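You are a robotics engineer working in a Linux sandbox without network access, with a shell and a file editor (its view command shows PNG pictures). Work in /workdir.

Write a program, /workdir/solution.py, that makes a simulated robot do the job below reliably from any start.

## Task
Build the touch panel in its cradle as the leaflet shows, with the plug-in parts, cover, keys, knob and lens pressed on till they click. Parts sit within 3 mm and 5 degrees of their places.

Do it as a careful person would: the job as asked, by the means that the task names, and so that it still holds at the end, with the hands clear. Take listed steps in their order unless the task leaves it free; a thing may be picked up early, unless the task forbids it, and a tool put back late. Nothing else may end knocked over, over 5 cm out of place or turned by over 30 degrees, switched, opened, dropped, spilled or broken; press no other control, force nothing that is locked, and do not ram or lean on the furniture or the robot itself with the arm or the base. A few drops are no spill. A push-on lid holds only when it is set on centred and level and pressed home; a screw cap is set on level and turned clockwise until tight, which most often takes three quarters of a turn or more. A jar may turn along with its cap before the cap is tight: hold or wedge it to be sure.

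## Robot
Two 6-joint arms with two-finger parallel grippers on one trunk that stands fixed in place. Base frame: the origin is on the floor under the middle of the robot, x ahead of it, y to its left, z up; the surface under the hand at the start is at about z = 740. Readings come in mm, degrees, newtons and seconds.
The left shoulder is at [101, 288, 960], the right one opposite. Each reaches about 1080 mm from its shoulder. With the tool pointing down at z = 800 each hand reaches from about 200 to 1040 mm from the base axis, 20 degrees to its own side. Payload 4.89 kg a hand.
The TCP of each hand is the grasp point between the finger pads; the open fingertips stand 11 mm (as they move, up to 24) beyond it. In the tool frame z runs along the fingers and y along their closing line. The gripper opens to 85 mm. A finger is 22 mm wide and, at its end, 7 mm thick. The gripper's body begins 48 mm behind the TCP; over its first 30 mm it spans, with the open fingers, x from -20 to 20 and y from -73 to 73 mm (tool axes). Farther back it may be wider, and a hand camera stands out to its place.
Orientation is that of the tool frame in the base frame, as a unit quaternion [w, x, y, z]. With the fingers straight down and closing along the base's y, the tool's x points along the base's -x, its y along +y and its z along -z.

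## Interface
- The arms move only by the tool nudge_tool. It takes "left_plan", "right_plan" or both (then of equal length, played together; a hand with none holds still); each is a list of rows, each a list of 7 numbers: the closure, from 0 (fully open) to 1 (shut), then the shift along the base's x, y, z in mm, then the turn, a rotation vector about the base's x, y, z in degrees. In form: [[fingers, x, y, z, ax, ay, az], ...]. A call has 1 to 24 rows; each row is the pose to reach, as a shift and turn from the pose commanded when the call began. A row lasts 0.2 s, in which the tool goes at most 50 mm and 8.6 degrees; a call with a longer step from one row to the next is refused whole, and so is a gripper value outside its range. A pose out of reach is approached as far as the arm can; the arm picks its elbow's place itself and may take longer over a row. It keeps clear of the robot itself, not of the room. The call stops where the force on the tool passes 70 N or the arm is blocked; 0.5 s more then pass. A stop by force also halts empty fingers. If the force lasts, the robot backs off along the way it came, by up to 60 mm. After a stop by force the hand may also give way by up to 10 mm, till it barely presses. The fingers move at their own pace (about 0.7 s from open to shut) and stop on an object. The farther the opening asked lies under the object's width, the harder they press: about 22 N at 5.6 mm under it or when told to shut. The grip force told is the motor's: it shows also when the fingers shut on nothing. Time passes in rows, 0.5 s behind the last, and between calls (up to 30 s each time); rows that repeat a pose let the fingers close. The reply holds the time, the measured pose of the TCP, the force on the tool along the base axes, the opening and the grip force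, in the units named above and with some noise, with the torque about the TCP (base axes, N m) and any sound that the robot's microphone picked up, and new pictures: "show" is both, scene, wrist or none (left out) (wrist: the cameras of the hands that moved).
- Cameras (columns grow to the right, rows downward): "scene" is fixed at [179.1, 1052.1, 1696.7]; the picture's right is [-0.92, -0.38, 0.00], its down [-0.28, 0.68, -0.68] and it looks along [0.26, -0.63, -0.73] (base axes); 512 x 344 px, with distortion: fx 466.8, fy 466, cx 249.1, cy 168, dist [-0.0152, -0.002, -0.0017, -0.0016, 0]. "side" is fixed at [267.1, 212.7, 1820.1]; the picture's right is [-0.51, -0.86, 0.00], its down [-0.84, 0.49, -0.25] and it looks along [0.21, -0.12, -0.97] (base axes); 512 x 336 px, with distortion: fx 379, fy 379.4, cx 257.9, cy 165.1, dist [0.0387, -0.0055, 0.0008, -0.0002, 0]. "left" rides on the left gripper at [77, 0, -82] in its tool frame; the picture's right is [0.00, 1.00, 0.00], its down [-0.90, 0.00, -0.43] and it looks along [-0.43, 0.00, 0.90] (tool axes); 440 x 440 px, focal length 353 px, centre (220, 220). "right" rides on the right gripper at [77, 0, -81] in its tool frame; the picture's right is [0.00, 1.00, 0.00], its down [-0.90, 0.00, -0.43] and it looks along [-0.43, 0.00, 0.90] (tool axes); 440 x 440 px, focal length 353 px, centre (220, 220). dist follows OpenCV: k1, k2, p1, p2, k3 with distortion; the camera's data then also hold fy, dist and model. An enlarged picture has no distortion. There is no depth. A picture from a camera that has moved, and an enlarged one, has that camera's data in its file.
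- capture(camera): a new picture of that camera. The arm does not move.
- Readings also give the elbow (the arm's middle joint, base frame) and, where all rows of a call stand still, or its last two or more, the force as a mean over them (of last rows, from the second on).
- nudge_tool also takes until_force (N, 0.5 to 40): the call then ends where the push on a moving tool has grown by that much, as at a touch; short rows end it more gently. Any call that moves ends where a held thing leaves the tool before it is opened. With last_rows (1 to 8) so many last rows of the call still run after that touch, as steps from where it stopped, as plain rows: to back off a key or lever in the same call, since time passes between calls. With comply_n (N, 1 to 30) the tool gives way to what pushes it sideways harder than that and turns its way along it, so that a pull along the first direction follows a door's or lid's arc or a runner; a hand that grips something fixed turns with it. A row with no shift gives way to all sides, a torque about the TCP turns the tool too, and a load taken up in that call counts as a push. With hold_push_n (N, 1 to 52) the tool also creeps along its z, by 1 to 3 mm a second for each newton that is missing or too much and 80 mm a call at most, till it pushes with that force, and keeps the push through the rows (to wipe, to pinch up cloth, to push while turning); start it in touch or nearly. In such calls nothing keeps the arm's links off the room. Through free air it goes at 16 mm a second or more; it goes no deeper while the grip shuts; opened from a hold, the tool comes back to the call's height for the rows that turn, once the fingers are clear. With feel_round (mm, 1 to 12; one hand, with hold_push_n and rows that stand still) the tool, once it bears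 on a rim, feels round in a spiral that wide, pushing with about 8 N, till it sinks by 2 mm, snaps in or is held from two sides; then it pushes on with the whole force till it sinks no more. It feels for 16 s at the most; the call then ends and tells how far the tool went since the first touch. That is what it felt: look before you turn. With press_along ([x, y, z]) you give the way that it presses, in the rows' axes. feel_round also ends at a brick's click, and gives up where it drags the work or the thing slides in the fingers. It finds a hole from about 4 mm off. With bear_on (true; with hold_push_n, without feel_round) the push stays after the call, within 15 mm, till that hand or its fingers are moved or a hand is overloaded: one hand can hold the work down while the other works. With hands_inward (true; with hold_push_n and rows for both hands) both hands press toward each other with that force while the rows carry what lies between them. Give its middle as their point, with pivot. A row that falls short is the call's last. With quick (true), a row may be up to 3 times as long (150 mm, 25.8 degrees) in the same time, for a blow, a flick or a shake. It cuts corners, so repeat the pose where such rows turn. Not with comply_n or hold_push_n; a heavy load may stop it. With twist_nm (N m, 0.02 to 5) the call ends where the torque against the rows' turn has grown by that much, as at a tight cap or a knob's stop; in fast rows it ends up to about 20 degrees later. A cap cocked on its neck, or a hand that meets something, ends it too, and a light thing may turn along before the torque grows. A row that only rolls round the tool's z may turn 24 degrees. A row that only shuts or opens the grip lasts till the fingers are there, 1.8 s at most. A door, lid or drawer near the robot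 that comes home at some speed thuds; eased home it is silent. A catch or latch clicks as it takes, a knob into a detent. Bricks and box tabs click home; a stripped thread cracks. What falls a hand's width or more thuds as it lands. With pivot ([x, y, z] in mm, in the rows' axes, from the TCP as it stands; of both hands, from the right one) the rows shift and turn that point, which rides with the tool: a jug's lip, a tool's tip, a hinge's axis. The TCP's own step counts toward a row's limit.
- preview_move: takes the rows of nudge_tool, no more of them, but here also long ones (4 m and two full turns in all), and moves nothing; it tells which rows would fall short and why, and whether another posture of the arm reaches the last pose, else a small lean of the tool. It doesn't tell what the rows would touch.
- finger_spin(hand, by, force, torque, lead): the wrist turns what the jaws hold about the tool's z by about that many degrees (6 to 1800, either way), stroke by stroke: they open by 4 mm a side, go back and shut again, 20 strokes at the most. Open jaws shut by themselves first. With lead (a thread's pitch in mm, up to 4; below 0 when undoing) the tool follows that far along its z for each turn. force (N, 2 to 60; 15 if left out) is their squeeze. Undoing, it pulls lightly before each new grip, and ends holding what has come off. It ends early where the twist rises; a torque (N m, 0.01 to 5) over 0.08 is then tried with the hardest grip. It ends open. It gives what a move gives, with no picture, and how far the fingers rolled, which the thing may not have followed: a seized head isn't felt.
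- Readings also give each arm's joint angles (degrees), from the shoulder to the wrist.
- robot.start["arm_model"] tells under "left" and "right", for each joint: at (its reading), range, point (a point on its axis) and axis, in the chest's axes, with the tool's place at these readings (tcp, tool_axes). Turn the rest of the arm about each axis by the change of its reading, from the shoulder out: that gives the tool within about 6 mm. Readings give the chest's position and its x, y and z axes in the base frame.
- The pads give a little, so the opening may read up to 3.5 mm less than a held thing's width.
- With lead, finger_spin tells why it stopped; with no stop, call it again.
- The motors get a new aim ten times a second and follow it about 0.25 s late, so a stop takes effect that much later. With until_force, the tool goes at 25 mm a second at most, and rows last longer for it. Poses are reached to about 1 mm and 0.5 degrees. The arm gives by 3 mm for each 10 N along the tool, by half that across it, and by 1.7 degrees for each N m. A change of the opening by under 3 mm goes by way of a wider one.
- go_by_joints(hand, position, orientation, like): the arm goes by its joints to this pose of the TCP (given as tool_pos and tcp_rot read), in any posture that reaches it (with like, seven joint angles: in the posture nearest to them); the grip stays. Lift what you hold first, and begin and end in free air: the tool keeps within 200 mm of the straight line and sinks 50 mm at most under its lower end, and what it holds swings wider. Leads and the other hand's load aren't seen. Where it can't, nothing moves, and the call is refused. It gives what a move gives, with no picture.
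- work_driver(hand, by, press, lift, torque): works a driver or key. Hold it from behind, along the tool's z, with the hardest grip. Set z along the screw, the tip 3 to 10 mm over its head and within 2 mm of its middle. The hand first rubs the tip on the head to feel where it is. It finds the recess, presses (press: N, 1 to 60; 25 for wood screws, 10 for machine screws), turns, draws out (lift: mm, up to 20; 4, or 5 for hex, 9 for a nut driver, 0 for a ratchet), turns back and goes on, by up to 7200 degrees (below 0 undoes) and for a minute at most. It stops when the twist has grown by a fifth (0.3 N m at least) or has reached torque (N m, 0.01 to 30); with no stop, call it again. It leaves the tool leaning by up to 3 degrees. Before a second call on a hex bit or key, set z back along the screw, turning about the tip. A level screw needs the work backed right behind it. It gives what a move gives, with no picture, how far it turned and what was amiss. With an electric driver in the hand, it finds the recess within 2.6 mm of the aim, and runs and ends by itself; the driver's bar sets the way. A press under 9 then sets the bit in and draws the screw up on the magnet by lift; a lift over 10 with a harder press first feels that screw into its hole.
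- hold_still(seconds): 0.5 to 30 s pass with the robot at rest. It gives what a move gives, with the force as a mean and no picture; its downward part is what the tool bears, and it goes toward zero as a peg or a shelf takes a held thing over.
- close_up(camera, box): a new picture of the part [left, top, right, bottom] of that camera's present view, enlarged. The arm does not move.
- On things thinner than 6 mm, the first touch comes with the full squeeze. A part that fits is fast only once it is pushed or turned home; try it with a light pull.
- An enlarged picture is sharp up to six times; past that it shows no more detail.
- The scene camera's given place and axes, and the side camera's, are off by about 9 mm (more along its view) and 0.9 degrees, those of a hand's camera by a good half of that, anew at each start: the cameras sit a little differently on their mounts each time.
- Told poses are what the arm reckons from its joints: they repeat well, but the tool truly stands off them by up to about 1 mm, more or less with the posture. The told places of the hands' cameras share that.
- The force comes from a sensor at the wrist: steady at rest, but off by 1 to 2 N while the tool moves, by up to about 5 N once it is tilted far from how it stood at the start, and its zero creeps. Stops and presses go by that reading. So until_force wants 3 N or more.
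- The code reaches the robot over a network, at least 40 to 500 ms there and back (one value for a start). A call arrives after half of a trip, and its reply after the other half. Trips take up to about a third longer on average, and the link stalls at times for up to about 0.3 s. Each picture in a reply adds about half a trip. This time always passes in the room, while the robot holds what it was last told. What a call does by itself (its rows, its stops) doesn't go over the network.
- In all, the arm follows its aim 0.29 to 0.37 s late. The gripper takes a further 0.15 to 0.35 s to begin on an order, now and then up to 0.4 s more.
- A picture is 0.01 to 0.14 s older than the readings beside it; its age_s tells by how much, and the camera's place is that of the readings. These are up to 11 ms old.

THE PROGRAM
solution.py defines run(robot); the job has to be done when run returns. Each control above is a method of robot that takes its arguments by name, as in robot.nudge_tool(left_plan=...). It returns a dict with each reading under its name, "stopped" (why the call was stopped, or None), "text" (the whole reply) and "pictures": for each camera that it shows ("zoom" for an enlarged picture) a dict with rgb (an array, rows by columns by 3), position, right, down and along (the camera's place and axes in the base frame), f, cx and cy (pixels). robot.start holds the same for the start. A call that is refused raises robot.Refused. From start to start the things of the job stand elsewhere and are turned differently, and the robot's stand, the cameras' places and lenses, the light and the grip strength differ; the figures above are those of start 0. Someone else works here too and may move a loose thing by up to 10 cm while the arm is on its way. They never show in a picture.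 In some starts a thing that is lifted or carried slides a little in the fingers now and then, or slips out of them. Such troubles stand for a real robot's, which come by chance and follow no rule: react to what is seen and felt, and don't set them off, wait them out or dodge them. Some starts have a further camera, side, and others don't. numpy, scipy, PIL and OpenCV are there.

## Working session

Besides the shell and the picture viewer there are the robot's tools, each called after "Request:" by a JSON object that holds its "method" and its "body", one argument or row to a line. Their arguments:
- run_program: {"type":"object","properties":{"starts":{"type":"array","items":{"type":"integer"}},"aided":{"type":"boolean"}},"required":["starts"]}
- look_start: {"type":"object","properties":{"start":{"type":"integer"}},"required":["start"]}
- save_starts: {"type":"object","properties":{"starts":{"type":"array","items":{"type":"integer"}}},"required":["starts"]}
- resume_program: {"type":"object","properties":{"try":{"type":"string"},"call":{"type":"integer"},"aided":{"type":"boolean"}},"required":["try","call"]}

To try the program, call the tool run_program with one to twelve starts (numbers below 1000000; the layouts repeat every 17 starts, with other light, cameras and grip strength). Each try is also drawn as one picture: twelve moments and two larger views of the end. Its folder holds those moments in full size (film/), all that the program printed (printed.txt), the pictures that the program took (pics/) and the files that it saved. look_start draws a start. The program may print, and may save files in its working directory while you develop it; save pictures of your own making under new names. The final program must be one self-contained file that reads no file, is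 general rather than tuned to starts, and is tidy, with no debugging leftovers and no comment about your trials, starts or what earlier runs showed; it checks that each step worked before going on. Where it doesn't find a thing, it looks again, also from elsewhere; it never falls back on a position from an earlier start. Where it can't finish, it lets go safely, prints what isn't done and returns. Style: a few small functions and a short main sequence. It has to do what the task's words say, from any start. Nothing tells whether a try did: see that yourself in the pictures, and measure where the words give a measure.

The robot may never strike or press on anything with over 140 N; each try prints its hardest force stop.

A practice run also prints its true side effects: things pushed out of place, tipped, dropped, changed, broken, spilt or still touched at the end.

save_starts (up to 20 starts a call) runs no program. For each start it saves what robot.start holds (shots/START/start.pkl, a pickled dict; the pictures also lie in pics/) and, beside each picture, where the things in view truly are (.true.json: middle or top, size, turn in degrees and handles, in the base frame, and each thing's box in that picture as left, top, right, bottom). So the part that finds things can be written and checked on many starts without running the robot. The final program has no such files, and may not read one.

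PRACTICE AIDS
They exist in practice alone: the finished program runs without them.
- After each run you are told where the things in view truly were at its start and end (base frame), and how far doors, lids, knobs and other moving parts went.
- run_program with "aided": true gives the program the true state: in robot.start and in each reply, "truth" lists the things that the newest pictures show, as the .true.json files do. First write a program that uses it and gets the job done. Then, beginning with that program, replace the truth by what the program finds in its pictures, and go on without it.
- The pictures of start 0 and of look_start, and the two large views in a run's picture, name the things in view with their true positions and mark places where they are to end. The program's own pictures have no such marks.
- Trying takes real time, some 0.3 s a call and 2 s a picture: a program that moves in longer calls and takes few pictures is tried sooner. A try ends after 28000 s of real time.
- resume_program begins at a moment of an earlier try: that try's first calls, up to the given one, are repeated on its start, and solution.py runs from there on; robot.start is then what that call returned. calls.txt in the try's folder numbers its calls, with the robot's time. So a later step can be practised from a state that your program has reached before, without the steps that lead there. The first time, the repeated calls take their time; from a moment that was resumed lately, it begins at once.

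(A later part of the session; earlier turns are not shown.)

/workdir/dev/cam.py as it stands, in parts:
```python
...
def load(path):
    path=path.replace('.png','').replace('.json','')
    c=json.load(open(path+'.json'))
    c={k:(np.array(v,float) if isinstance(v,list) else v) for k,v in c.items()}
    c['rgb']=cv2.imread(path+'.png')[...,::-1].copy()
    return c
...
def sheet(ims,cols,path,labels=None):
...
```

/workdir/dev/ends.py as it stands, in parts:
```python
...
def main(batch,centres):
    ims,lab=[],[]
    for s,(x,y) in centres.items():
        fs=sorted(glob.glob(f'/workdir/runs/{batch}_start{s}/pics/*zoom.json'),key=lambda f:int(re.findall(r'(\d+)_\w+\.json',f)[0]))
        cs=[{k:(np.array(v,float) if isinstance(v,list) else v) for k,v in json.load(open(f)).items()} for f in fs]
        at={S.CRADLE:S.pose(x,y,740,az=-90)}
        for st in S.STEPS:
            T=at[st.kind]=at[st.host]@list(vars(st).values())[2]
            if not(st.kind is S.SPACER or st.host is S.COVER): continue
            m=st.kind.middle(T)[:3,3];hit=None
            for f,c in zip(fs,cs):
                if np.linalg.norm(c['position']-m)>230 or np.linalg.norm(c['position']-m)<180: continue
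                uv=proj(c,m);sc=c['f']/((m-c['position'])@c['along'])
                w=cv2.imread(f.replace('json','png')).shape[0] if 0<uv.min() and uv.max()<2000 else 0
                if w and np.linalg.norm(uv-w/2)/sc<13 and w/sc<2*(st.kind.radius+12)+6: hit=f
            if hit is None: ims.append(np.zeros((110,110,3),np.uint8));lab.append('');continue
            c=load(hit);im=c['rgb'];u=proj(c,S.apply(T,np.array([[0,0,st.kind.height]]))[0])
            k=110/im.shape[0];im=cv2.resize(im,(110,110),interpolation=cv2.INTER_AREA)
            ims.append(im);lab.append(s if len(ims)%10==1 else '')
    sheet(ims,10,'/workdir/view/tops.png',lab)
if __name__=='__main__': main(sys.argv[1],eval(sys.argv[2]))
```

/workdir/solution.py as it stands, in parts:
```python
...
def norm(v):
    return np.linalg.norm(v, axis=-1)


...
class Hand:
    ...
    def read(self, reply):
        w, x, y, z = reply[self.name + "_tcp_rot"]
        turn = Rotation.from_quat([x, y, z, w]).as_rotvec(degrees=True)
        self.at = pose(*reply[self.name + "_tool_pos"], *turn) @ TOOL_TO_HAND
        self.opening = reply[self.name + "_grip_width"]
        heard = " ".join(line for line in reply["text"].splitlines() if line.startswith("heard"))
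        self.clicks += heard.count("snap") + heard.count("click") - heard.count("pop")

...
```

View /workdir/view/tops.png

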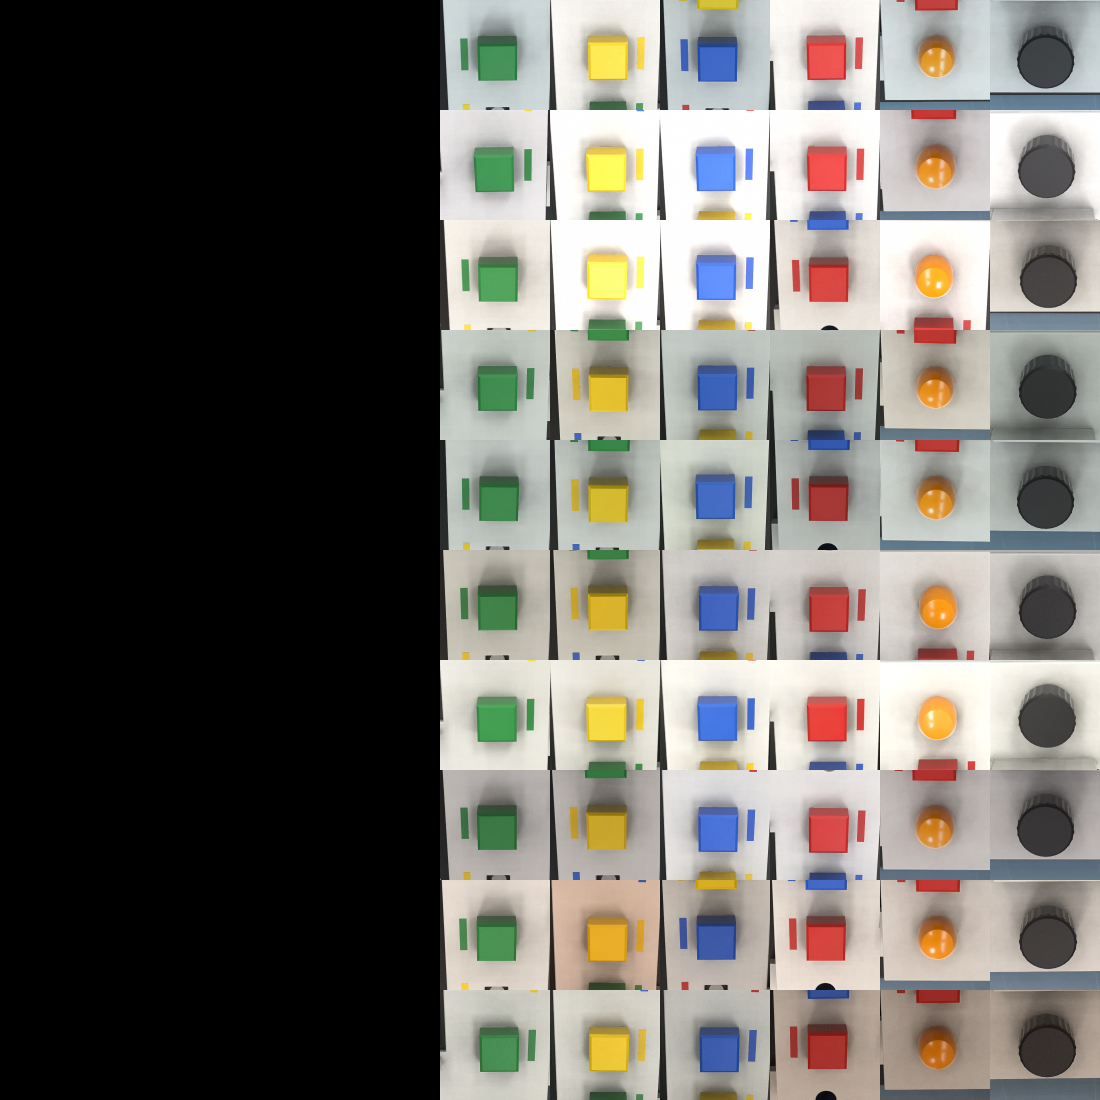

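Request:
{"method": "run_program", "body": {
  "starts": [1030,1031,1032,1033,1034,1035,1036,52001,73456,98765]
}}

```text
start 1030: the program ran to its end; ended at 1003 s after 628 calls; force stops 0; side effects: none; picture: runs/039_start1030/film.png
truly, at the start (base frame, mm): back shell middle [635.0, 434.0, 761.0], turned -87.0 degrees; circuit board middle [480.0, 459.0, 747.0], turned -84.0 degrees; spacer middle [493.0, 43.0, 751.0], turned -125.0 degrees; spacer middle [506.0, 341.0, 751.0], turned 151.0 degrees; spacer middle [385.0, 283.0, 751.0], turned 42.0 degrees; spacer middle [719.0, 182.0, 751.0], turned -63.0 degrees; display carrier middle [445.0, -184.0, 746.0], turned 75.0 degrees; display module middle [670.0, 627.0, 748.0], turned -18.0 degrees; cover glass middle [597.0, -201.0, 749.0], turned 1.0 degrees; relay middle [345.0, 392.0, 748.0], turned 50.0 degrees; relay middle [328.0, 34.0, 748.0], turned 84.0 degrees; terminal block middle [713.0, 87.0, 748.0], turned 73.0 degrees; buzzer middle [655.0, 164.0, 747.0], turned 161.0 degrees; front cover middle [617.0, -61.0, 768.0], turned -100.0 degrees; green key cap middle [433.0, 102.0, 748.0], turned 35.0 degrees; yellow key cap middle [444.0, 1.0, 748.0], turned 172.0 degrees
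truly, at the end (base frame, mm): back shell middle [560.0, 200.0, 771.0], turned -90.0 degrees; circuit board middle [560.0, 200.0, 767.0], turned -90.0 degrees; spacer middle [603.0, 271.0, 773.0], turned -111.0 degrees; spacer middle [603.0, 128.0, 773.0], turned 121.0 degrees; spacer middle [519.0, 272.0, 773.0], turned 87.0 degrees; spacer middle [518.0, 128.0, 773.0], turned -64.0 degrees; display carrier middle [560.0, 200.0, 790.0], turned -90.0 degrees; display module middle [574.0, 212.0, 790.0], turned -90.0 degrees; cover glass middle [575.0, 212.0, 795.0], turned 90.0 degrees; relay middle [541.0, 244.0, 770.0], turned -91.0 degrees; relay middle [579.0, 244.0, 770.0], turned -91.0 degrees; terminal block middle [541.0, 154.0, 770.0], turned 90.0 degrees; buzzer middle [579.0, 154.0, 769.0], turned 161.0 degrees; front cover middle [560.0, 200.0, 786.0], turned -90.0 degrees; green key cap middle [527.0, 254.0, 804.0], turned 0.0 degrees; yellow key cap middle [527.0, 224.0, 804.0], turned 179.0 degrees
The touch panel is built.

start 1031: the program ran to its end; ended at 1287 s after 689 calls; force stops 0; side effects: none; picture: runs/039_start1031/film.png
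truly, at the start (base frame, mm): back shell middle [626.0, 280.0, 761.0], turned -77.0 degrees; circuit board middle [474.0, 298.0, 747.0], turned -89.0 degrees; spacer middle [416.0, 110.0, 751.0], turned -55.0 degrees; spacer middle [383.0, 94.0, 751.0], turned 123.0 degrees; spacer middle [427.0, 67.0, 751.0], turned -119.0 degrees; spacer middle [454.0, 177.0, 751.0], turned 171.0 degrees; display carrier middle [469.0, -168.0, 746.0], turned -89.0 degrees; display module middle [496.0, 450.0, 746.0], turned 3.0 degrees; cover glass middle [636.0, -371.0, 748.0], turned 6.0 degrees; relay middle [346.0, 196.0, 748.0], turned 39.0 degrees; relay middle [404.0, 459.0, 748.0], turned 137.0 degrees; terminal block middle [666.0, -75.0, 748.0], turned -40.0 degrees; buzzer middle [427.0, -42.0, 747.0], turned -73.0 degrees; front cover middle [620.0, -201.0, 768.0], turned -88.0 degrees; green key cap middle [462.0, -433.0, 748.0], turned 7.0 degrees; yellow key cap middle [429.0, 23.0, 748.0], turned -57.0 degrees
truly, at the end (base frame, mm): back shell middle [560.0, 50.0, 771.0], turned -90.0 degrees; circuit board middle [560.0, 50.0, 767.0], turned -90.0 degrees; spacer middle [519.0, -23.0, 773.0], turned -61.0 degrees; spacer middle [603.0, -22.0, 773.0], turned 101.0 degrees; spacer middle [603.0, 122.0, 773.0], turned -118.0 degrees; spacer middle [518.0, 122.0, 773.0], turned 157.0 degrees; display carrier middle [560.0, 50.0, 790.0], turned -90.0 degrees; display module middle [575.0, 62.0, 790.0], turned -90.0 degrees; cover glass middle [574.0, 62.0, 795.0], turned 90.0 degrees; relay middle [579.0, 94.0, 770.0], turned -90.0 degrees; relay middle [541.0, 94.0, 770.0], turned 90.0 degrees; terminal block middle [541.0, 4.0, 770.0], turned -90.0 degrees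; buzzer middle [579.0, 4.0, 769.0], turned -39.0 degrees; front cover middle [560.0, 50.0, 786.0], turned -90.0 degrees; green key cap middle [527.0, 104.0, 804.0], turned 90.0 degrees; yellow key cap middle [527.0, 74.0, 804.0], turned 180.0 degrees
The touch panel is built.

start 1032: the program ran to its end; ended at 1056 s after 779 calls; force stops 0; side effects: none; picture: runs/039_start1032/film.png
truly, at the start (base frame, mm): back shell middle [526.0, 301.0, 761.0], turned -83.0 degrees; circuit board middle [388.0, 283.0, 747.0], turned -94.0 degrees; spacer middle [318.0, 416.0, 751.0], turned -80.0 degrees; spacer middle [312.0, -69.0, 751.0], turned -134.0 degrees; spacer middle [277.0, 220.0, 751.0], turned 127.0 degrees; spacer middle [592.0, 77.0, 751.0], turned 155.0 degrees; display carrier middle [366.0, -191.0, 746.0], turned -89.0 degrees; display module middle [490.0, 450.0, 751.0], turned 0.0 degrees; cover glass middle [529.0, -346.0, 749.0], turned -1.0 degrees; relay middle [312.0, 14.0, 748.0], turned -152.0 degrees; relay middle [240.0, -181.0, 748.0], turned 57.0 degrees; terminal block middle [292.0, 65.0, 748.0], turned -130.0 degrees; buzzer middle [601.0, -9.0, 747.0], turned -21.0 degrees; front cover middle [511.0, -204.0, 768.0], turned -98.0 degrees; green key cap middle [323.0, -303.0, 748.0], turned 100.0 degrees; yellow key cap middle [249.0, -315.0, 748.0], turned -58.0 degrees
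truly, at the end (base frame, mm): back shell middle [460.0, 50.0, 771.0], turned -90.0 degrees; circuit board middle [460.0, 50.0, 767.0], turned -90.0 degrees; spacer middle [419.0, -22.0, 773.0], turned -35.0 degrees; spacer middle [502.0, 122.0, 773.0], turned 125.0 degrees; display carrier middle [461.0, 50.0, 790.0], turned -90.0 degrees; display module middle [475.0, 62.0, 790.0], turned -90.0 degrees; cover glass middle [475.0, 62.0, 795.0], turned 90.0 degrees; relay middle [441.0, 94.0, 770.0], turned -90.0 degrees; relay middle [479.0, 94.0, 770.0], turned 90.0 degrees; terminal block middle [441.0, 4.0, 770.0], turned 90.0 degrees; buzzer middle [479.0, 4.0, 769.0], turned -66.0 degrees; front cover middle [460.0, 50.0, 786.0], turned -90.0 degrees; green key cap middle [427.0, 104.0, 804.0], turned -180.0 degrees; yellow key cap middle [427.0, 74.0, 804.0], turned 0.0 degrees; blue key cap middle [427.0, 44.0, 804.0], turned 0.0 degrees; red key cap middle [427.0, 14.0, 804.0], turned 90.0 degrees
The touch panel is built.

start 1033: the program ran to its end; ended at 1270 s after 637 calls; force stops 0; side effects: none; picture: runs/039_start1033/film.png
truly, at the start (base frame, mm): back shell middle [720.0, 335.0, 761.0], turned -90.0 degrees; circuit board middle [585.0, 364.0, 747.0], turned -96.0 degrees; spacer middle [436.0, 164.0, 751.0], turned 101.0 degrees; spacer middle [512.0, -98.0, 751.0], turned -156.0 degrees; spacer middle [523.0, 114.0, 751.0], turned -123.0 degrees; spacer middle [594.0, -312.0, 751.0], turned 156.0 degrees; display carrier middle [618.0, -144.0, 746.0], turned -96.0 degrees; display module middle [642.0, 508.0, 751.0], turned -7.0 degrees; cover glass middle [772.0, -303.0, 746.0], turned -23.0 degrees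; relay middle [747.0, 463.0, 748.0], turned -95.0 degrees; relay middle [781.0, 95.0, 748.0], turned 31.0 degrees; terminal block middle [650.0, 221.0, 748.0], turned -18.0 degrees; buzzer middle [530.0, 64.0, 747.0], turned -142.0 degrees; front cover middle [786.0, -126.0, 768.0], turned 62.0 degrees; green key cap middle [451.0, 16.0, 748.0], turned 43.0 degrees; yellow key cap middle [530.0, 14.0, 748.0], turned 141.0 degrees
truly, at the end (base frame, mm): back shell middle [660.0, 100.0, 771.0], turned -90.0 degrees; circuit board middle [661.0, 100.0, 767.0], turned -90.0 degrees; spacer middle [618.0, 172.0, 773.0], turned 175.0 degrees; spacer middle [702.0, 172.0, 773.0], turned 10.0 degrees; spacer middle [618.0, 28.0, 773.0], turned -121.0 degrees; spacer middle [702.0, 28.0, 773.0], turned 156.0 degrees; display carrier middle [660.0, 100.0, 790.0], turned -90.0 degrees; display module middle [674.0, 112.0, 790.0], turned -90.0 degrees; cover glass middle [674.0, 112.0, 795.0], turned 90.0 degrees; relay middle [680.0, 144.0, 770.0], turned -90.0 degrees; terminal block middle [642.0, 54.0, 770.0], turned -90.0 degrees; buzzer middle [680.0, 54.0, 769.0], turned -141.0 degrees; front cover middle [660.0, 100.0, 786.0], turned -90.0 degrees; green key cap middle [627.0, 154.0, 804.0], turned 89.0 degrees; yellow key cap middle [627.0, 124.0, 804.0], turned 90.0 degrees; blue key cap middle [627.0, 94.0, 804.0], turned 0.0 degrees
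The touch panel is built.

start 1034: the program ran to its end; ended at 1280 s after 681 calls; force stops 0; side effects: none; picture: runs/039_start1034/film.png
truly, at the start (base frame, mm): back shell middle [734.0, 360.0, 761.0], turned -92.0 degrees; circuit board middle [586.0, 323.0, 747.0], turned 104.0 degrees; spacer middle [806.0, 13.0, 751.0], turned -163.0 degrees; spacer middle [806.0, 89.0, 751.0], turned 59.0 degrees; spacer middle [473.0, 152.0, 751.0], turned 165.0 degrees; spacer middle [802.0, 141.0, 751.0], turned -129.0 degrees; display carrier middle [528.0, -353.0, 746.0], turned 1.0 degrees; display module middle [755.0, 531.0, 749.0], turned 9.0 degrees; cover glass middle [780.0, -270.0, 746.0], turned -11.0 degrees; relay middle [541.0, 482.0, 748.0], turned -47.0 degrees; relay middle [445.0, 242.0, 748.0], turned 126.0 degrees; terminal block middle [451.0, 44.0, 748.0], turned -60.0 degrees; buzzer middle [442.0, 337.0, 747.0], turned -177.0 degrees; front cover middle [625.0, -104.0, 768.0], turned -179.0 degrees; green key cap middle [541.0, 93.0, 748.0], turned 63.0 degrees; yellow key cap middle [543.0, 42.0, 748.0], turned 163.0 degrees
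truly, at the end (base frame, mm): back shell middle [660.0, 100.0, 771.0], turned -90.0 degrees; circuit board middle [659.0, 99.0, 767.0], turned -90.0 degrees; spacer middle [618.0, 172.0, 773.0], turned -133.0 degrees; spacer middle [702.0, 172.0, 773.0], turned 28.0 degrees; spacer middle [618.0, 27.0, 773.0], turned -154.0 degrees; spacer middle [701.0, 27.0, 773.0], turned -129.0 degrees; display carrier middle [660.0, 100.0, 790.0], turned -90.0 degrees; display module middle [673.0, 112.0, 790.0], turned -90.0 degrees; cover glass middle [674.0, 112.0, 795.0], turned 90.0 degrees; relay middle [678.0, 143.0, 770.0], turned -90.0 degrees; relay middle [640.0, 143.0, 770.0], turned 90.0 degrees; terminal block middle [640.0, 53.0, 770.0], turned -90.0 degrees; buzzer middle [678.0, 53.0, 769.0], turned -118.0 degrees; front cover middle [660.0, 100.0, 786.0], turned -90.0 degrees; green key cap middle [627.0, 154.0, 804.0], turned 0.0 degrees; yellow key cap middle [627.0, 124.0, 804.0], turned 90.0 degrees
The touch panel is built.

start 1035: the program ran to its end; ended at 1102 s after 687 calls; force stops 0; side effects: none; picture: runs/039_start1035/film.png
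truly, at the start (base frame, mm): back shell middle [633.0, 405.0, 761.0], turned -80.0 degrees; circuit board middle [465.0, 386.0, 747.0], turned -90.0 degrees; spacer middle [707.0, 85.0, 751.0], turned -35.0 degrees; spacer middle [665.0, 155.0, 751.0], turned 126.0 degrees; spacer middle [452.0, 176.0, 751.0], turned -138.0 degrees; spacer middle [364.0, 274.0, 751.0], turned 143.0 degrees; display carrier middle [410.0, -315.0, 746.0], turned -65.0 degrees; display module middle [539.0, 581.0, 748.0], turned 13.0 degrees; cover glass middle [677.0, -284.0, 746.0], turned 6.0 degrees; relay middle [485.0, 517.0, 748.0], turned 102.0 degrees; relay middle [464.0, 1.0, 748.0], turned 159.0 degrees; terminal block middle [396.0, 165.0, 748.0], turned 64.0 degrees; buzzer middle [403.0, 35.0, 747.0], turned -99.0 degrees; front cover middle [633.0, -67.0, 768.0], turned 21.0 degrees; green key cap middle [423.0, -59.0, 748.0], turned 140.0 degrees; yellow key cap middle [438.0, 63.0, 748.0], turned 164.0 degrees
truly, at the end (base frame, mm): back shell middle [560.0, 150.0, 771.0], turned -90.0 degrees; circuit board middle [560.0, 150.0, 767.0], turned -90.0 degrees; spacer middle [603.0, 78.0, 773.0], turned -36.0 degrees; spacer middle [602.0, 222.0, 773.0], turned 141.0 degrees; spacer middle [518.0, 78.0, 773.0], turned -123.0 degrees; spacer middle [518.0, 222.0, 773.0], turned -143.0 degrees; display carrier middle [560.0, 150.0, 790.0], turned -90.0 degrees; display module middle [575.0, 162.0, 790.0], turned -90.0 degrees; cover glass middle [574.0, 162.0, 795.0], turned 90.0 degrees; relay middle [579.0, 194.0, 770.0], turned 90.0 degrees; relay middle [541.0, 194.0, 770.0], turned 90.0 degrees; terminal block middle [541.0, 104.0, 770.0], turned -90.0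 degrees; buzzer middle [579.0, 104.0, 769.0], turned -39.0 degrees; front cover middle [560.0, 150.0, 786.0], turned -90.0 degrees; green key cap middle [527.0, 204.0, 804.0], turned 90.0 degrees; yellow key cap middle [527.0, 174.0, 804.0], turned 90.0 degrees
The touch panel is built.

start 1036: the program ran to its end; ended at 959 s after 629 calls; force stops 0; side effects: none; picture: runs/039_start1036/film.png
truly, at the start (base frame, mm): back shell middle [685.0, 401.0, 761.0], turned -98.0 degrees; circuit board middle [539.0, 383.0, 747.0], turned -91.0 degrees; spacer middle [478.0, 229.0, 751.0], turned 64.0 degrees; spacer middle [446.0, 250.0, 751.0], turned -87.0 degrees; spacer middle [495.0, 45.0, 751.0], turned 159.0 degrees; spacer middle [423.0, 197.0, 751.0], turned 46.0 degrees; display carrier middle [523.0, -92.0, 746.0], turned -88.0 degrees; display module middle [640.0, 550.0, 751.0], turned 0.0 degrees; cover glass middle [717.0, -246.0, 746.0], turned 23.0 degrees; relay middle [432.0, 105.0, 748.0], turned 47.0 degrees; relay middle [406.0, 351.0, 748.0], turned -18.0 degrees; terminal block middle [435.0, 156.0, 748.0], turned 77.0 degrees; buzzer middle [757.0, -69.0, 747.0], turned -39.0 degrees; front cover middle [667.0, -84.0, 768.0], turned -95.0 degrees; green key cap middle [481.0, 160.0, 748.0], turned 65.0 degrees; yellow key cap middle [566.0, -218.0, 748.0], turned -79.0 degrees
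truly, at the end (base frame, mm): back shell middle [610.0, 150.0, 771.0], turned -90.0 degrees; circuit board middle [610.0, 149.0, 767.0], turned -90.0 degrees; spacer middle [652.0, 78.0, 773.0], turned 79.0 degrees; spacer middle [569.0, 77.0, 773.0], turned -87.0 degrees; spacer middle [653.0, 222.0, 773.0], turned 129.0 degrees; spacer middle [568.0, 221.0, 773.0], turned 120.0 degrees; display carrier middle [611.0, 150.0, 790.0], turned -90.0 degrees; display module middle [625.0, 161.0, 790.0], turned -90.0 degrees; cover glass middle [625.0, 162.0, 795.0], turned 90.0 degrees; relay middle [591.0, 193.0, 770.0], turned 90.0 degrees; relay middle [629.0, 193.0, 770.0], turned -90.0 degrees; terminal block middle [591.0, 103.0, 770.0], turned 90.0 degrees; buzzer middle [629.0, 103.0, 769.0], turned -39.0 degrees; front cover middle [610.0, 150.0, 786.0], turned -90.0 degrees; green key cap middle [577.0, 204.0, 804.0], turned 90.0 degrees; yellow key cap middle [577.0, 174.0, 804.0], turned 0.0 degrees
The touch panel is built.

start 52001: the program ran to its end; ended at 1159 s after 673 calls; force stops 0; side effects: none; picture: runs/039_start52001/film.png
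truly, at the start (base frame, mm): back shell middle [633.0, 405.0, 761.0], turned -80.0 degrees; circuit board middle [465.0, 386.0, 747.0], turned -90.0 degrees; spacer middle [707.0, 85.0, 751.0], turned -35.0 degrees; spacer middle [665.0, 155.0, 751.0], turned 126.0 degrees; spacer middle [452.0, 176.0, 751.0], turned -138.0 degrees; spacer middle [364.0, 274.0, 751.0], turned 143.0 degrees; display carrier middle [410.0, -315.0, 746.0], turned -65.0 degrees; display module middle [539.0, 581.0, 748.0], turned 13.0 degrees; cover glass middle [677.0, -284.0, 746.0], turned 6.0 degrees; relay middle [485.0, 517.0, 748.0], turned 102.0 degrees; relay middle [464.0, 1.0, 748.0], turned 159.0 degrees; terminal block middle [396.0, 165.0, 748.0], turned 64.0 degrees; buzzer middle [403.0, 35.0, 747.0], turned -99.0 degrees; front cover middle [633.0, -67.0, 768.0], turned 21.0 degrees; green key cap middle [423.0, -59.0, 748.0], turned 140.0 degrees; yellow key cap middle [438.0, 63.0, 748.0], turned 164.0 degrees
truly, at the end (base frame, mm): back shell middle [560.0, 150.0, 771.0], turned -90.0 degrees; circuit board middle [561.0, 149.0, 767.0], turned -90.0 degrees; spacer middle [518.0, 222.0, 773.0], turned -34.0 degrees; spacer middle [602.0, 222.0, 773.0], turned 141.0 degrees; spacer middle [602.0, 78.0, 773.0], turned -154.0 degrees; spacer middle [519.0, 78.0, 773.0], turned -142.0 degrees; display carrier middle [561.0, 150.0, 790.0], turned -90.0 degrees; display module middle [575.0, 162.0, 790.0], turned -90.0 degrees; cover glass middle [575.0, 162.0, 795.0], turned 90.0 degrees; relay middle [580.0, 193.0, 770.0], turned 90.0 degrees; relay middle [542.0, 193.0, 770.0], turned 90.0 degrees; terminal block middle [542.0, 103.0, 770.0], turned 91.0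 degrees; buzzer middle [580.0, 103.0, 769.0], turned -38.0 degrees; front cover middle [560.0, 150.0, 786.0], turned -90.0 degrees; green key cap middle [527.0, 204.0, 804.0], turned 90.0 degrees; yellow key cap middle [527.0, 174.0, 804.0], turned 90.0 degrees
The touch panel is built.

start 73456: the program ran to its end; ended at 1157 s after 696 calls; force stops 0; side effects: none; picture: runs/039_start73456/film.png
truly, at the start (base frame, mm): back shell middle [685.0, 401.0, 761.0], turned -98.0 degrees; circuit board middle [539.0, 383.0, 747.0], turned -91.0 degrees; spacer middle [478.0, 229.0, 751.0], turned 64.0 degrees; spacer middle [446.0, 250.0, 751.0], turned -87.0 degrees; spacer middle [495.0, 45.0, 751.0], turned 159.0 degrees; spacer middle [423.0, 197.0, 751.0], turned 46.0 degrees; display carrier middle [523.0, -92.0, 746.0], turned -88.0 degrees; display module middle [640.0, 550.0, 751.0], turned 0.0 degrees; cover glass middle [717.0, -246.0, 746.0], turned 23.0 degrees; relay middle [432.0, 105.0, 748.0], turned 47.0 degrees; relay middle [406.0, 351.0, 748.0], turned -18.0 degrees; terminal block middle [435.0, 156.0, 748.0], turned 77.0 degrees; buzzer middle [757.0, -69.0, 747.0], turned -39.0 degrees; front cover middle [667.0, -84.0, 768.0], turned -95.0 degrees; green key cap middle [481.0, 160.0, 748.0], turned 65.0 degrees; yellow key cap middle [566.0, -218.0, 748.0], turned -79.0 degrees
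truly, at the end (base frame, mm): back shell middle [610.0, 150.0, 771.0], turned -90.0 degrees; circuit board middle [610.0, 150.0, 767.0], turned -90.0 degrees; spacer middle [568.0, 78.0, 773.0], turned 69.0 degrees; spacer middle [652.0, 78.0, 773.0], turned -79.0 degrees; spacer middle [652.0, 221.0, 773.0], turned -143.0 degrees; display carrier middle [610.0, 149.0, 790.0], turned -90.0 degrees; display module middle [624.0, 161.0, 790.0], turned -90.0 degrees; cover glass middle [624.0, 161.0, 795.0], turned 90.0 degrees; relay middle [591.0, 194.0, 770.0], turned 90.0 degrees; relay middle [629.0, 194.0, 770.0], turned -90.0 degrees; terminal block middle [591.0, 104.0, 770.0], turned 90.0 degrees; buzzer middle [629.0, 104.0, 769.0], turned -22.0 degrees; front cover middle [610.0, 150.0, 786.0], turned -90.0 degrees; green key cap middle [577.0, 204.0, 804.0], turned 0.0 degrees; yellow key cap middle [577.0, 174.0, 804.0], turned 0.0 degrees; blue key cap middle [577.0, 144.0, 804.0], turned 0.0 degrees
The touch panel is built.

start 98765: the program ran to its end; ended at 1536 s after 826 calls; force stops 0; side effects: none; picture: runs/039_start98765/film.png
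truly, at the start (base frame, mm): back shell middle [526.0, 301.0, 761.0], turned -83.0 degrees; circuit board middle [388.0, 283.0, 747.0], turned -94.0 degrees; spacer middle [318.0, 416.0, 751.0], turned -80.0 degrees; spacer middle [312.0, -69.0, 751.0], turned -134.0 degrees; spacer middle [277.0, 220.0, 751.0], turned 127.0 degrees; spacer middle [592.0, 77.0, 751.0], turned 155.0 degrees; display carrier middle [366.0, -191.0, 746.0], turned -89.0 degrees; display module middle [490.0, 450.0, 751.0], turned 0.0 degrees; cover glass middle [529.0, -346.0, 749.0], turned -1.0 degrees; relay middle [312.0, 14.0, 748.0], turned -152.0 degrees; relay middle [240.0, -181.0, 748.0], turned 57.0 degrees; terminal block middle [292.0, 65.0, 748.0], turned -130.0 degrees; buzzer middle [601.0, -9.0, 747.0], turned -21.0 degrees; front cover middle [511.0, -204.0, 768.0], turned -98.0 degrees; green key cap middle [323.0, -303.0, 748.0], turned 100.0 degrees; yellow key cap middle [249.0, -315.0, 748.0], turned -58.0 degrees
truly, at the end (base frame, mm): back shell middle [460.0, 50.0, 771.0], turned -90.0 degrees; circuit board middle [460.0, 51.0, 767.0], turned -90.0 degrees; spacer middle [418.0, -22.0, 773.0], turned -35.0 degrees; spacer middle [502.0, -21.0, 773.0], turned -179.0 degrees; spacer middle [418.0, 122.0, 773.0], turned 127.0 degrees; spacer middle [502.0, 123.0, 773.0], turned 156.0 degrees; display carrier middle [460.0, 51.0, 790.0], turned -90.0 degrees; display module middle [475.0, 62.0, 790.0], turned -90.0 degrees; cover glass middle [474.0, 62.0, 795.0], turned 90.0 degrees; relay middle [441.0, 95.0, 770.0], turned -90.0 degrees; relay middle [479.0, 95.0, 770.0], turned 90.0 degrees; terminal block middle [441.0, 5.0, 770.0], turned 90.0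 degrees; buzzer middle [479.0, 5.0, 769.0], turned -65.0 degrees; front cover middle [460.0, 50.0, 786.0], turned -90.0 degrees; green key cap middle [427.0, 104.0, 804.0], turned -180.0 degrees; yellow key cap middle [427.0, 74.0, 804.0], turned -180.0 degrees
The touch panel is built.
```

```bash
cd /workdir && python - <<'P'
s=open('dev/ends.py').read()
s=s.replace("w/sc<2*(st.kind.radius+12)+6","w/sc<max(46,2*(st.kind.radius+12)+6)")
s=s.replace("if not(st.kind is S.SPACER or st.host is S.COVER): continue","if not(st.kind is S.SPACER or st.host in(S.COVER,S.BOARD)): continue")
s=s.replace("for f,c in zip(fs,cs):","for f,c in list(zip(fs,cs))[:None if st.host is S.COVER else int(len(fs)*.72)]:")
s=s.replace("110","96").replace("%10==1","%14==1").replace("sheet(ims,10","sheet(ims,14").replace("'/workdir/view/tops.png'","f'/workdir/view/tops{batch}.png'")
open('dev/ends.py','w').write(s)
P
python dev/ends.py 038 "{1021:(610,0),1022:(660,50),1029:(610,150)}"
python dev/ends.py 039 "{1030:(560,200),1031:(560,50),1032:(460,50),1033:(660,100),1034:(660,100),1035:(560,150),1036:(610,150),52001:(560,150),73456:(610,150),98765:(460,50)}"
python - <<'P'
import cv2,numpy as np
cv2.imwrite('/workdir/view/tops.png',np.vstack([cv2.imread(f'/workdir/view/tops{b}.png') for b in('038','039')]))
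P
cat runs/039_start98765/printed.txt; cat runs/039_start98765/pics/$(ls runs/039_start98765/pics | grep json | tail -1); grep -n "^def pick" -A42 solution.py; grep -n "^def see_held" -A22 solution.py
```

```text
The touch panel is built.
{"position": [474.6, 58.8, 1011.9], "right": [1.0, 0.0055, -0.0025], "down": [0.006, -0.9059, 0.4233], "along": [0.0001, -0.4233, -0.9059], "f": 2015.2, "cx": 211.4, "cy": 434.3, "age_s": 0.031}1319:def pick(bench, grasp):
1320-    """Grips the part, if it still lies there, and looks how it sits in the fingers."""
1321-    hand, at, load = bench.hand, grasp.at, grasp.load
1322-    kind, T, hover = load.kind, at @ load.held, raised(at, 45)
1323-    hand.go(at_travel(at), hover, opening=grasp.opening, rest=2)
1324-    hand.settle(hover, 0.8)
1325-    view = hand.look(kind.middle(T), kind.radius + 14)
1326-    seen = fit(kind.shape, [view], T, (1, 1, 0.2, 0, 0, kind.angular), levelled(T))
1327-    if support(kind.shape, view, seen) < 0.4 or apart(T, seen) > 2.5:
1328-        raise Setback("it doesn't lie there any more")
1329-    bench.misses.append(at)
1330-    to_bench = tip_level(at, grasp.opening) < bench.level + 1.6
1331-    if hand.push_down(hand.at[2, 3] - at[2, 3] + 3.5 * to_bench, 4, 4):
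1332-        hand.go(raised(hand.aim, 1.0))
1333-        if hand.at[2, 3] - at[2, 3] > 3.5:
1334-            raise Setback("something is in the way of the fingers")
1335-    hand.set_opening(load.width - 12)
1336-    if not load.fills(hand.opening):
1337-        bench.upset[kind] = T
1338-        raise Setback("the fingers didn't close on it")
1339-    bench.misses.pop()
1340-    bench.forget(kind, T)
1341-    x, _, z = (inv(hand.at) @ at)[:3, 3]
1342-    view = hand.look(kind.middle(T), 30 if kind.small else 200)
1343-    bench.vacant = fit(kind.shape, [view], hand.at @ pose(x, 0, z) @ load.held, (1, 1, 0, 0, 0, kind.angular / 2),
1344-                       levelled(hand.at), reaches=CLOSE_FIT)
1345-    hand.load = Load(kind, inv(hand.at) @ bench.vacant, hand.opening)
1346-
1347-
1348-def see_held(hand):
1349-    """Looks whether the part has slid down or swung in the fingers; returns the view."""
1350-    kind, gripped = hand.load.kind, hand.at @ hand.load.as_gripped
1351-    view = hand.look(kind.middle(gripped), 30 if kind.small else 200)
1352-    pinch = levelled(hand.at @ pose(z=5 - tip_reach(hand.opening)))
1353-    spread = (0, 0.3, 2, 0, 0, 0) if kind.small else (0.5, 0.5, 3, 1, 5, 0.5)
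1354-    slid = snap(kind.shape, [view], raised(gripped, -3), (0, 0, 5, 0, 2 * spread[4], 0), pinch)
1355-    stayed, slid = (fit(kind.shape, [view], T, spread, pinch, reaches=CLOSE_FIT) for T in (gripped, slid))
1356-    moved = support(kind.shape, view, slid) > support(kind.shape, view, stayed) + 0.06
1357-    hand.load.held = inv(hand.at) @ (slid if moved else stayed)
1358-    return view
1359-
1360-
1361-def carry(bench, place):
1348:def see_held(hand):
1349-    """Looks whether the part has slid down or swung in the fingers; returns the view."""
1350-    kind, gripped = hand.load.kind, hand.at @ hand.load.as_gripped
1351-    view = hand.look(kind.middle(gripped), 30 if kind.small else 200)
1352-    pinch = levelled(hand.at @ pose(z=5 - tip_reach(hand.opening)))
1353-    spread = (0, 0.3, 2, 0, 0, 0) if kind.small else (0.5, 0.5, 3, 1, 5, 0.5)
1354-    slid = snap(kind.shape, [view], raised(gripped, -3), (0, 0, 5, 0, 2 * spread[4], 0), pinch)
1355-    stayed, slid = (fit(kind.shape, [view], T, spread, pinch, reaches=CLOSE_FIT) for T in (gripped, slid))
1356-    moved = support(kind.shape, view, slid) > support(kind.shape, view, stayed) + 0.06
1357-    hand.load.held = inv(hand.at) @ (slid if moved else stayed)
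1358-    return view
1359-
1360-
1361-def carry(bench, place):
1362-    """Lifts the part just clear of all that stands on the bench, and takes it over the place."""
1363-    hand, kind = bench.hand, bench.hand.load.kind
1364-    clear = bench.level + (85 if COVER in bench.built else 70 if kind.small else 78)
1365-    T = hand.at @ hand.load.held
1366-    lift = kind.resting(T, clear)[2, 3] - T[2, 3]
1367-    hand.go(raised(hand.aim, min(lift, 12)), pace=6)
1368-    hand.go(raised(hand.aim, max(lift - 12, 0)), pace=20)
1369-    see_held(hand)
1370-    hand.go(kind.resting(place, clear) @ inv(hand.load.held), pace=22, rest=1)
```

View /workdir/view/tops.png

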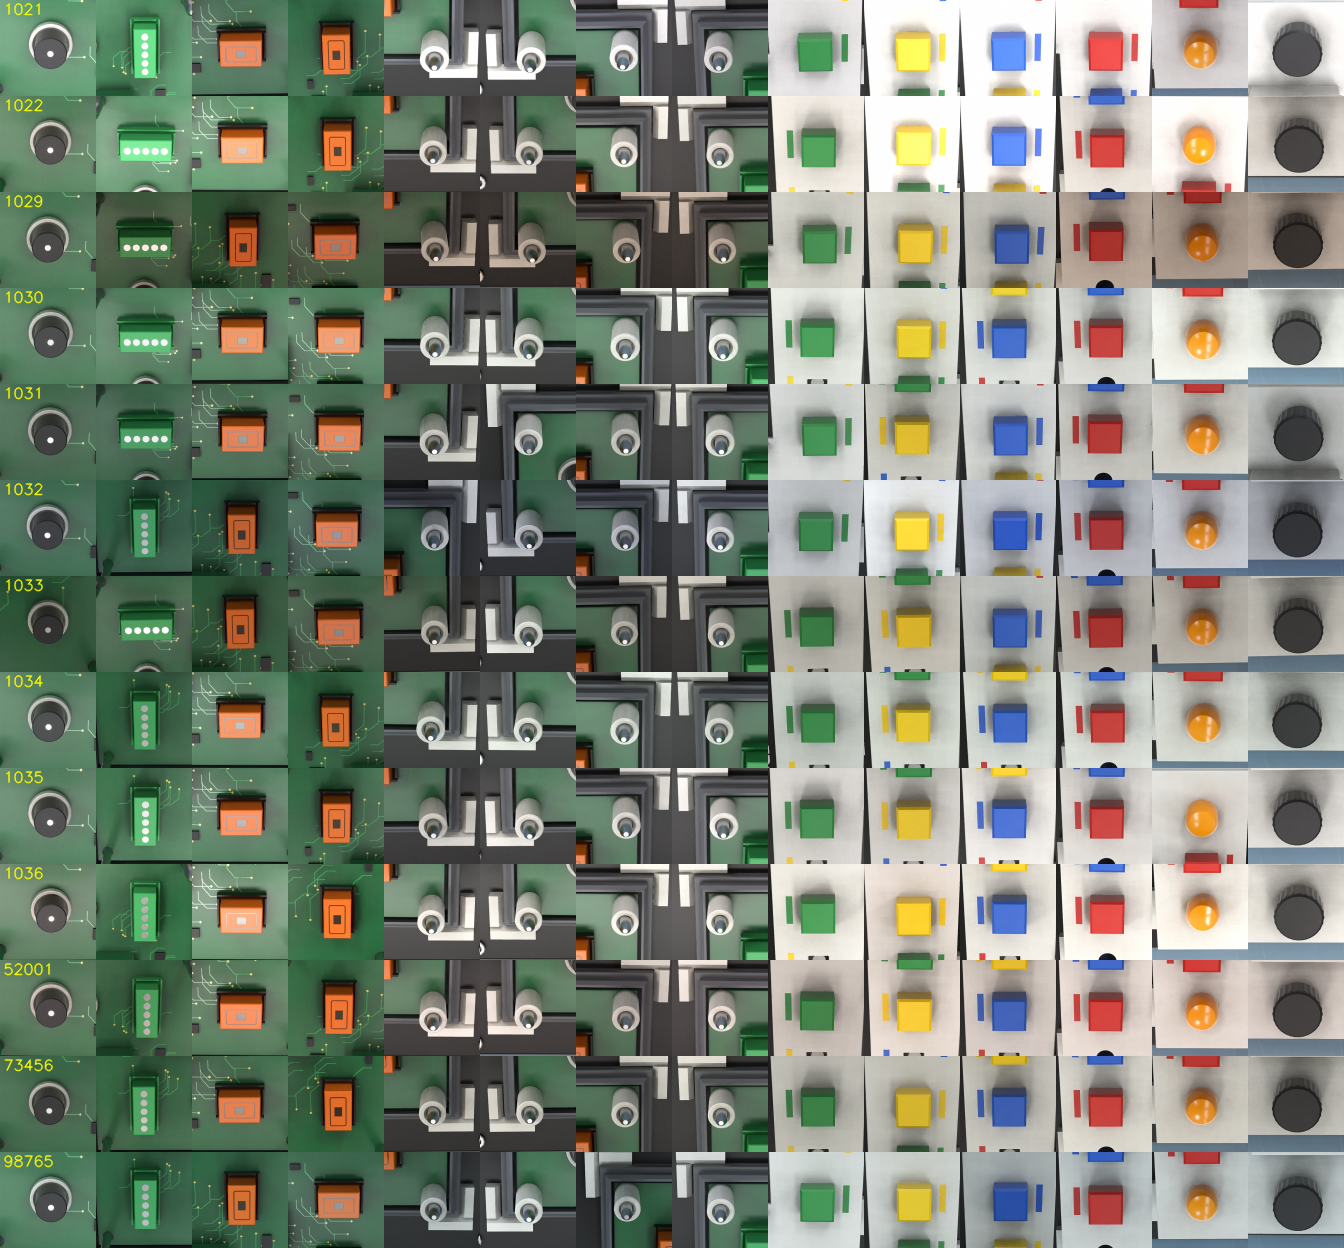

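```bash
cd /workdir && grep -n "^def set_down" -A16 solution.py && cat > dev/slips.py <<'P'
import sys,glob,re,json,numpy as np,cv2
sys.path[:0]=['/workdir/dev']
from cam import *
C={1020:(560,100),1021:(610,0),1022:(660,50),1023:(510,0),1024:(460,100),1025:(710,50),1026:(610,50),1027:(560,100),1028:(610,150),1029:(610,150),1030:(560,200),1031:(560,50),1032:(460,50),1033:(660,100),1034:(660,100),1035:(560,150),1036:(610,150),52001:(560,150),73456:(610,150),98765:(460,50)}
ims,lab=[],[]
for s,ctr in C.items():
    d=glob.glob(f'runs/03[89]_start{s}')[0]
    fs=[f for f in glob.glob(d+'/pics/*.json') if 'scene' not in f and 'side' not in f]
    fs.sort(key=lambda f:int(f.split('/')[-1].split('_')[0]))
    tcp=[]
    for f in fs:
        c={k:np.array(v) for k,v in json.load(open(f)).items()}
        x=-.9*c['down']-.43*c['along'];z=-.43*c['down']+.9*c['along']
        tcp.append(c['position']-77*x+82*z)
    tcp=np.array(tcp);grips=[];odd=[]
    for i in range(1,len(fs)-2):
        dz=tcp[i-1,2]-tcp[i,2]
        if 'zoom' in fs[i] and 'zoom' in fs[i-1] and 38<dz<52 and np.linalg.norm(tcp[i,:2]-tcp[i-1,:2])<4 and tcp[i,2]<850:
            grips.append(i)
            lifted=np.linalg.norm(tcp[i+1,:2]-tcp[i,:2])<5 and 0<tcp[i+1,2]-tcp[i,2]<95
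            seat=lifted and abs(tcp[i+2,0]-ctr[0])<65 and abs(tcp[i+2,1]-ctr[1])<95 and tcp[i+2,2]<870
            if not seat: odd.append((i,lifted))
    print(s,len(grips),[(fs[i].split('/')[-1][:3],'lifted' if l else 'not lifted',tcp[i+2].round().astype(int).tolist()) for i,l in odd])
    for i,l in odd:
        for k in range(4):
            ims.append(cv2.resize(load(fs[i+k])['rgb'],(120,120),interpolation=cv2.INTER_AREA));lab.append(f"{s} {fs[i].split('/')[-1][:3]}" if k==0 else '')
sheet(ims,12,'view/slips.png',lab)
P
python dev/slips.py
```

```text
1382:def set_down(bench, place):
1383-    hand, kind = bench.hand, bench.hand.load.kind
1384-    carry(bench, place)
1385-    goal = place @ inv(hand.load.held)
1386-    if not hand.push_down(hand.at[2, 3] - goal[2, 3] - 6, 5, 5):
1387-        hand.push_down(12, 4, 1)
1388-    bench.expect(kind, place)
1389-    bench.misses, bench.unable, bench.set_downs = [], None, bench.set_downs + 1
1390-    release(hand)
1391-
1392-
1393-# ---------------------------------------------------------------- putting in
1394-
1395-def press_home(hand, step, goal):
1396-    """Lowers the part onto its seat; tells if it clicked or, if it has no catch, went all the way."""
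1397-    clicks = hand.clicks
1398-    if step.entry > 12:
1020 14 []
1021 16 [('360', 'lifted', [754, 126, 879]), ('615', 'not lifted', [483, -390, 876])]
1022 14 []
1023 14 []
1024 14 []
1025 15 [('636', 'lifted', [647, -61, 876])]
1026 14 []
1027 15 [('613', 'lifted', [541, -73, 875])]
1028 15 [('705', 'lifted', [528, -156, 847])]
1029 15 [('276', 'lifted', [650, 105, 909])]
1030 14 []
1031 14 []
1032 14 []
1033 14 []
1034 14 []
1035 14 []
1036 14 []
52001 14 []
73456 16 [('183', 'lifted', [623, 134, 906]), ('300', 'not lifted', [454, 65, 879])]
98765 14 []
```

View /workdir/view/slips.png

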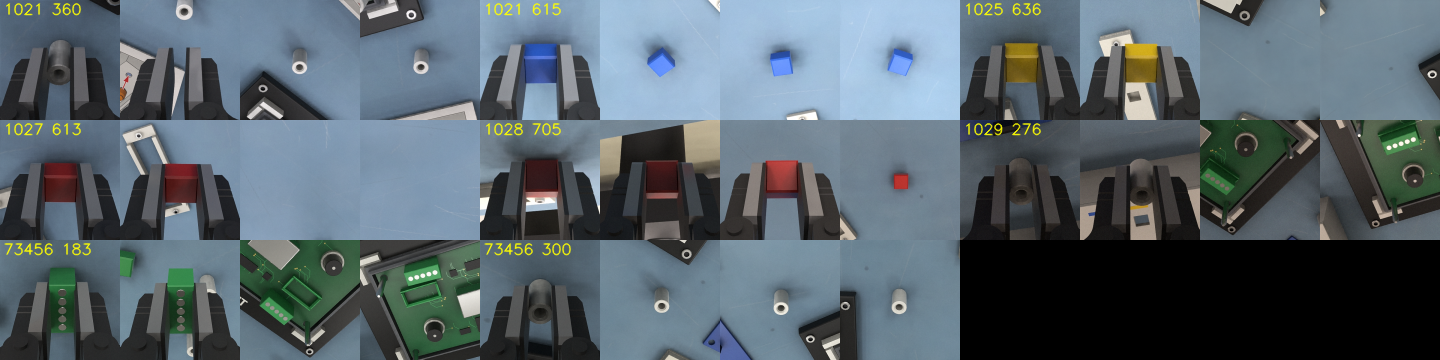

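```bash
cd /workdir && sed -e "s/'zoom' in fs\[i\] and 'zoom' in fs\[i-1\] and 38<dz<52/'zoom' not in fs[i] and 36<dz<54/" -e "s/tcp\[i+2,2\]<870/tcp[i+2,2]<875/" dev/slips.py > dev/slips_big.py && python dev/slips_big.py; cmp solution.py final_038.py && cmp solution.py runs/039_start1030/solution.py && echo same; grep -n -i "trial\|earlier run\|start [0-9]\|debug\|TODO" solution.py
```

```text
1020 7 [('107', 'not lifted', [427, 458, 928]), ('499', 'lifted', [566, 62, 883])]
1021 7 [('106', 'not lifted', [504, 223, 929]), ('531', 'lifted', [617, -36, 884])]
1022 7 [('130', 'not lifted', [586, 282, 929]), ('528', 'lifted', [667, 13, 883])]
1023 8 [('115', 'not lifted', [444, 263, 928]), ('137', 'not lifted', [454, 270, 928]), ('567', 'lifted', [551, 0, 883])]
1024 7 [('104', 'not lifted', [402, 365, 928]), ('495', 'lifted', [469, 64, 882])]
1025 7 [('107', 'not lifted', [620, 284, 929]), ('574', 'lifted', [753, 50, 884])]
1026 7 [('106', 'not lifted', [559, 296, 929]), ('521', 'lifted', [616, 12, 884])]
1027 7 [('107', 'not lifted', [463, 371, 928]), ('504', 'lifted', [569, 62, 884])]
1028 7 [('107', 'not lifted', [459, 488, 928]), ('578', 'lifted', [618, 113, 884])]
1029 7 [('107', 'not lifted', [525, 387, 928]), ('599', 'lifted', [615, 111, 884])]
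1030 7 [('107', 'not lifted', [469, 459, 929]), ('500', 'lifted', [569, 163, 886])]
1031 7 [('107', 'not lifted', [475, 308, 929]), ('552', 'lifted', [568, 12, 884])]
1032 7 [('104', 'not lifted', [387, 293, 929]), ('507', 'lifted', [465, 14, 883])]
1033 6 [('512', 'lifted', [702, 101, 884])]
1034 8 [('108', 'not lifted', [573, 322, 930]), ('535', 'not lifted', [643, -94, 929]), ('560', 'lifted', [667, 63, 887])]
1035 7 [('104', 'not lifted', [453, 384, 928]), ('548', 'lifted', [602, 149, 885])]
1036 7 [('105', 'not lifted', [527, 382, 927]), ('498', 'lifted', [616, 112, 885])]
52001 7 [('107', 'not lifted', [453, 386, 929]), ('530', 'lifted', [602, 149, 886])]
73456 7 [('105', 'not lifted', [528, 382, 928]), ('569', 'lifted', [618, 113, 887])]
98765 8 [('108', 'not lifted', [390, 292, 929]), ('441', 'lifted', [493, 130, 958]), ('563', 'lifted', [467, 14, 884])]
same
```

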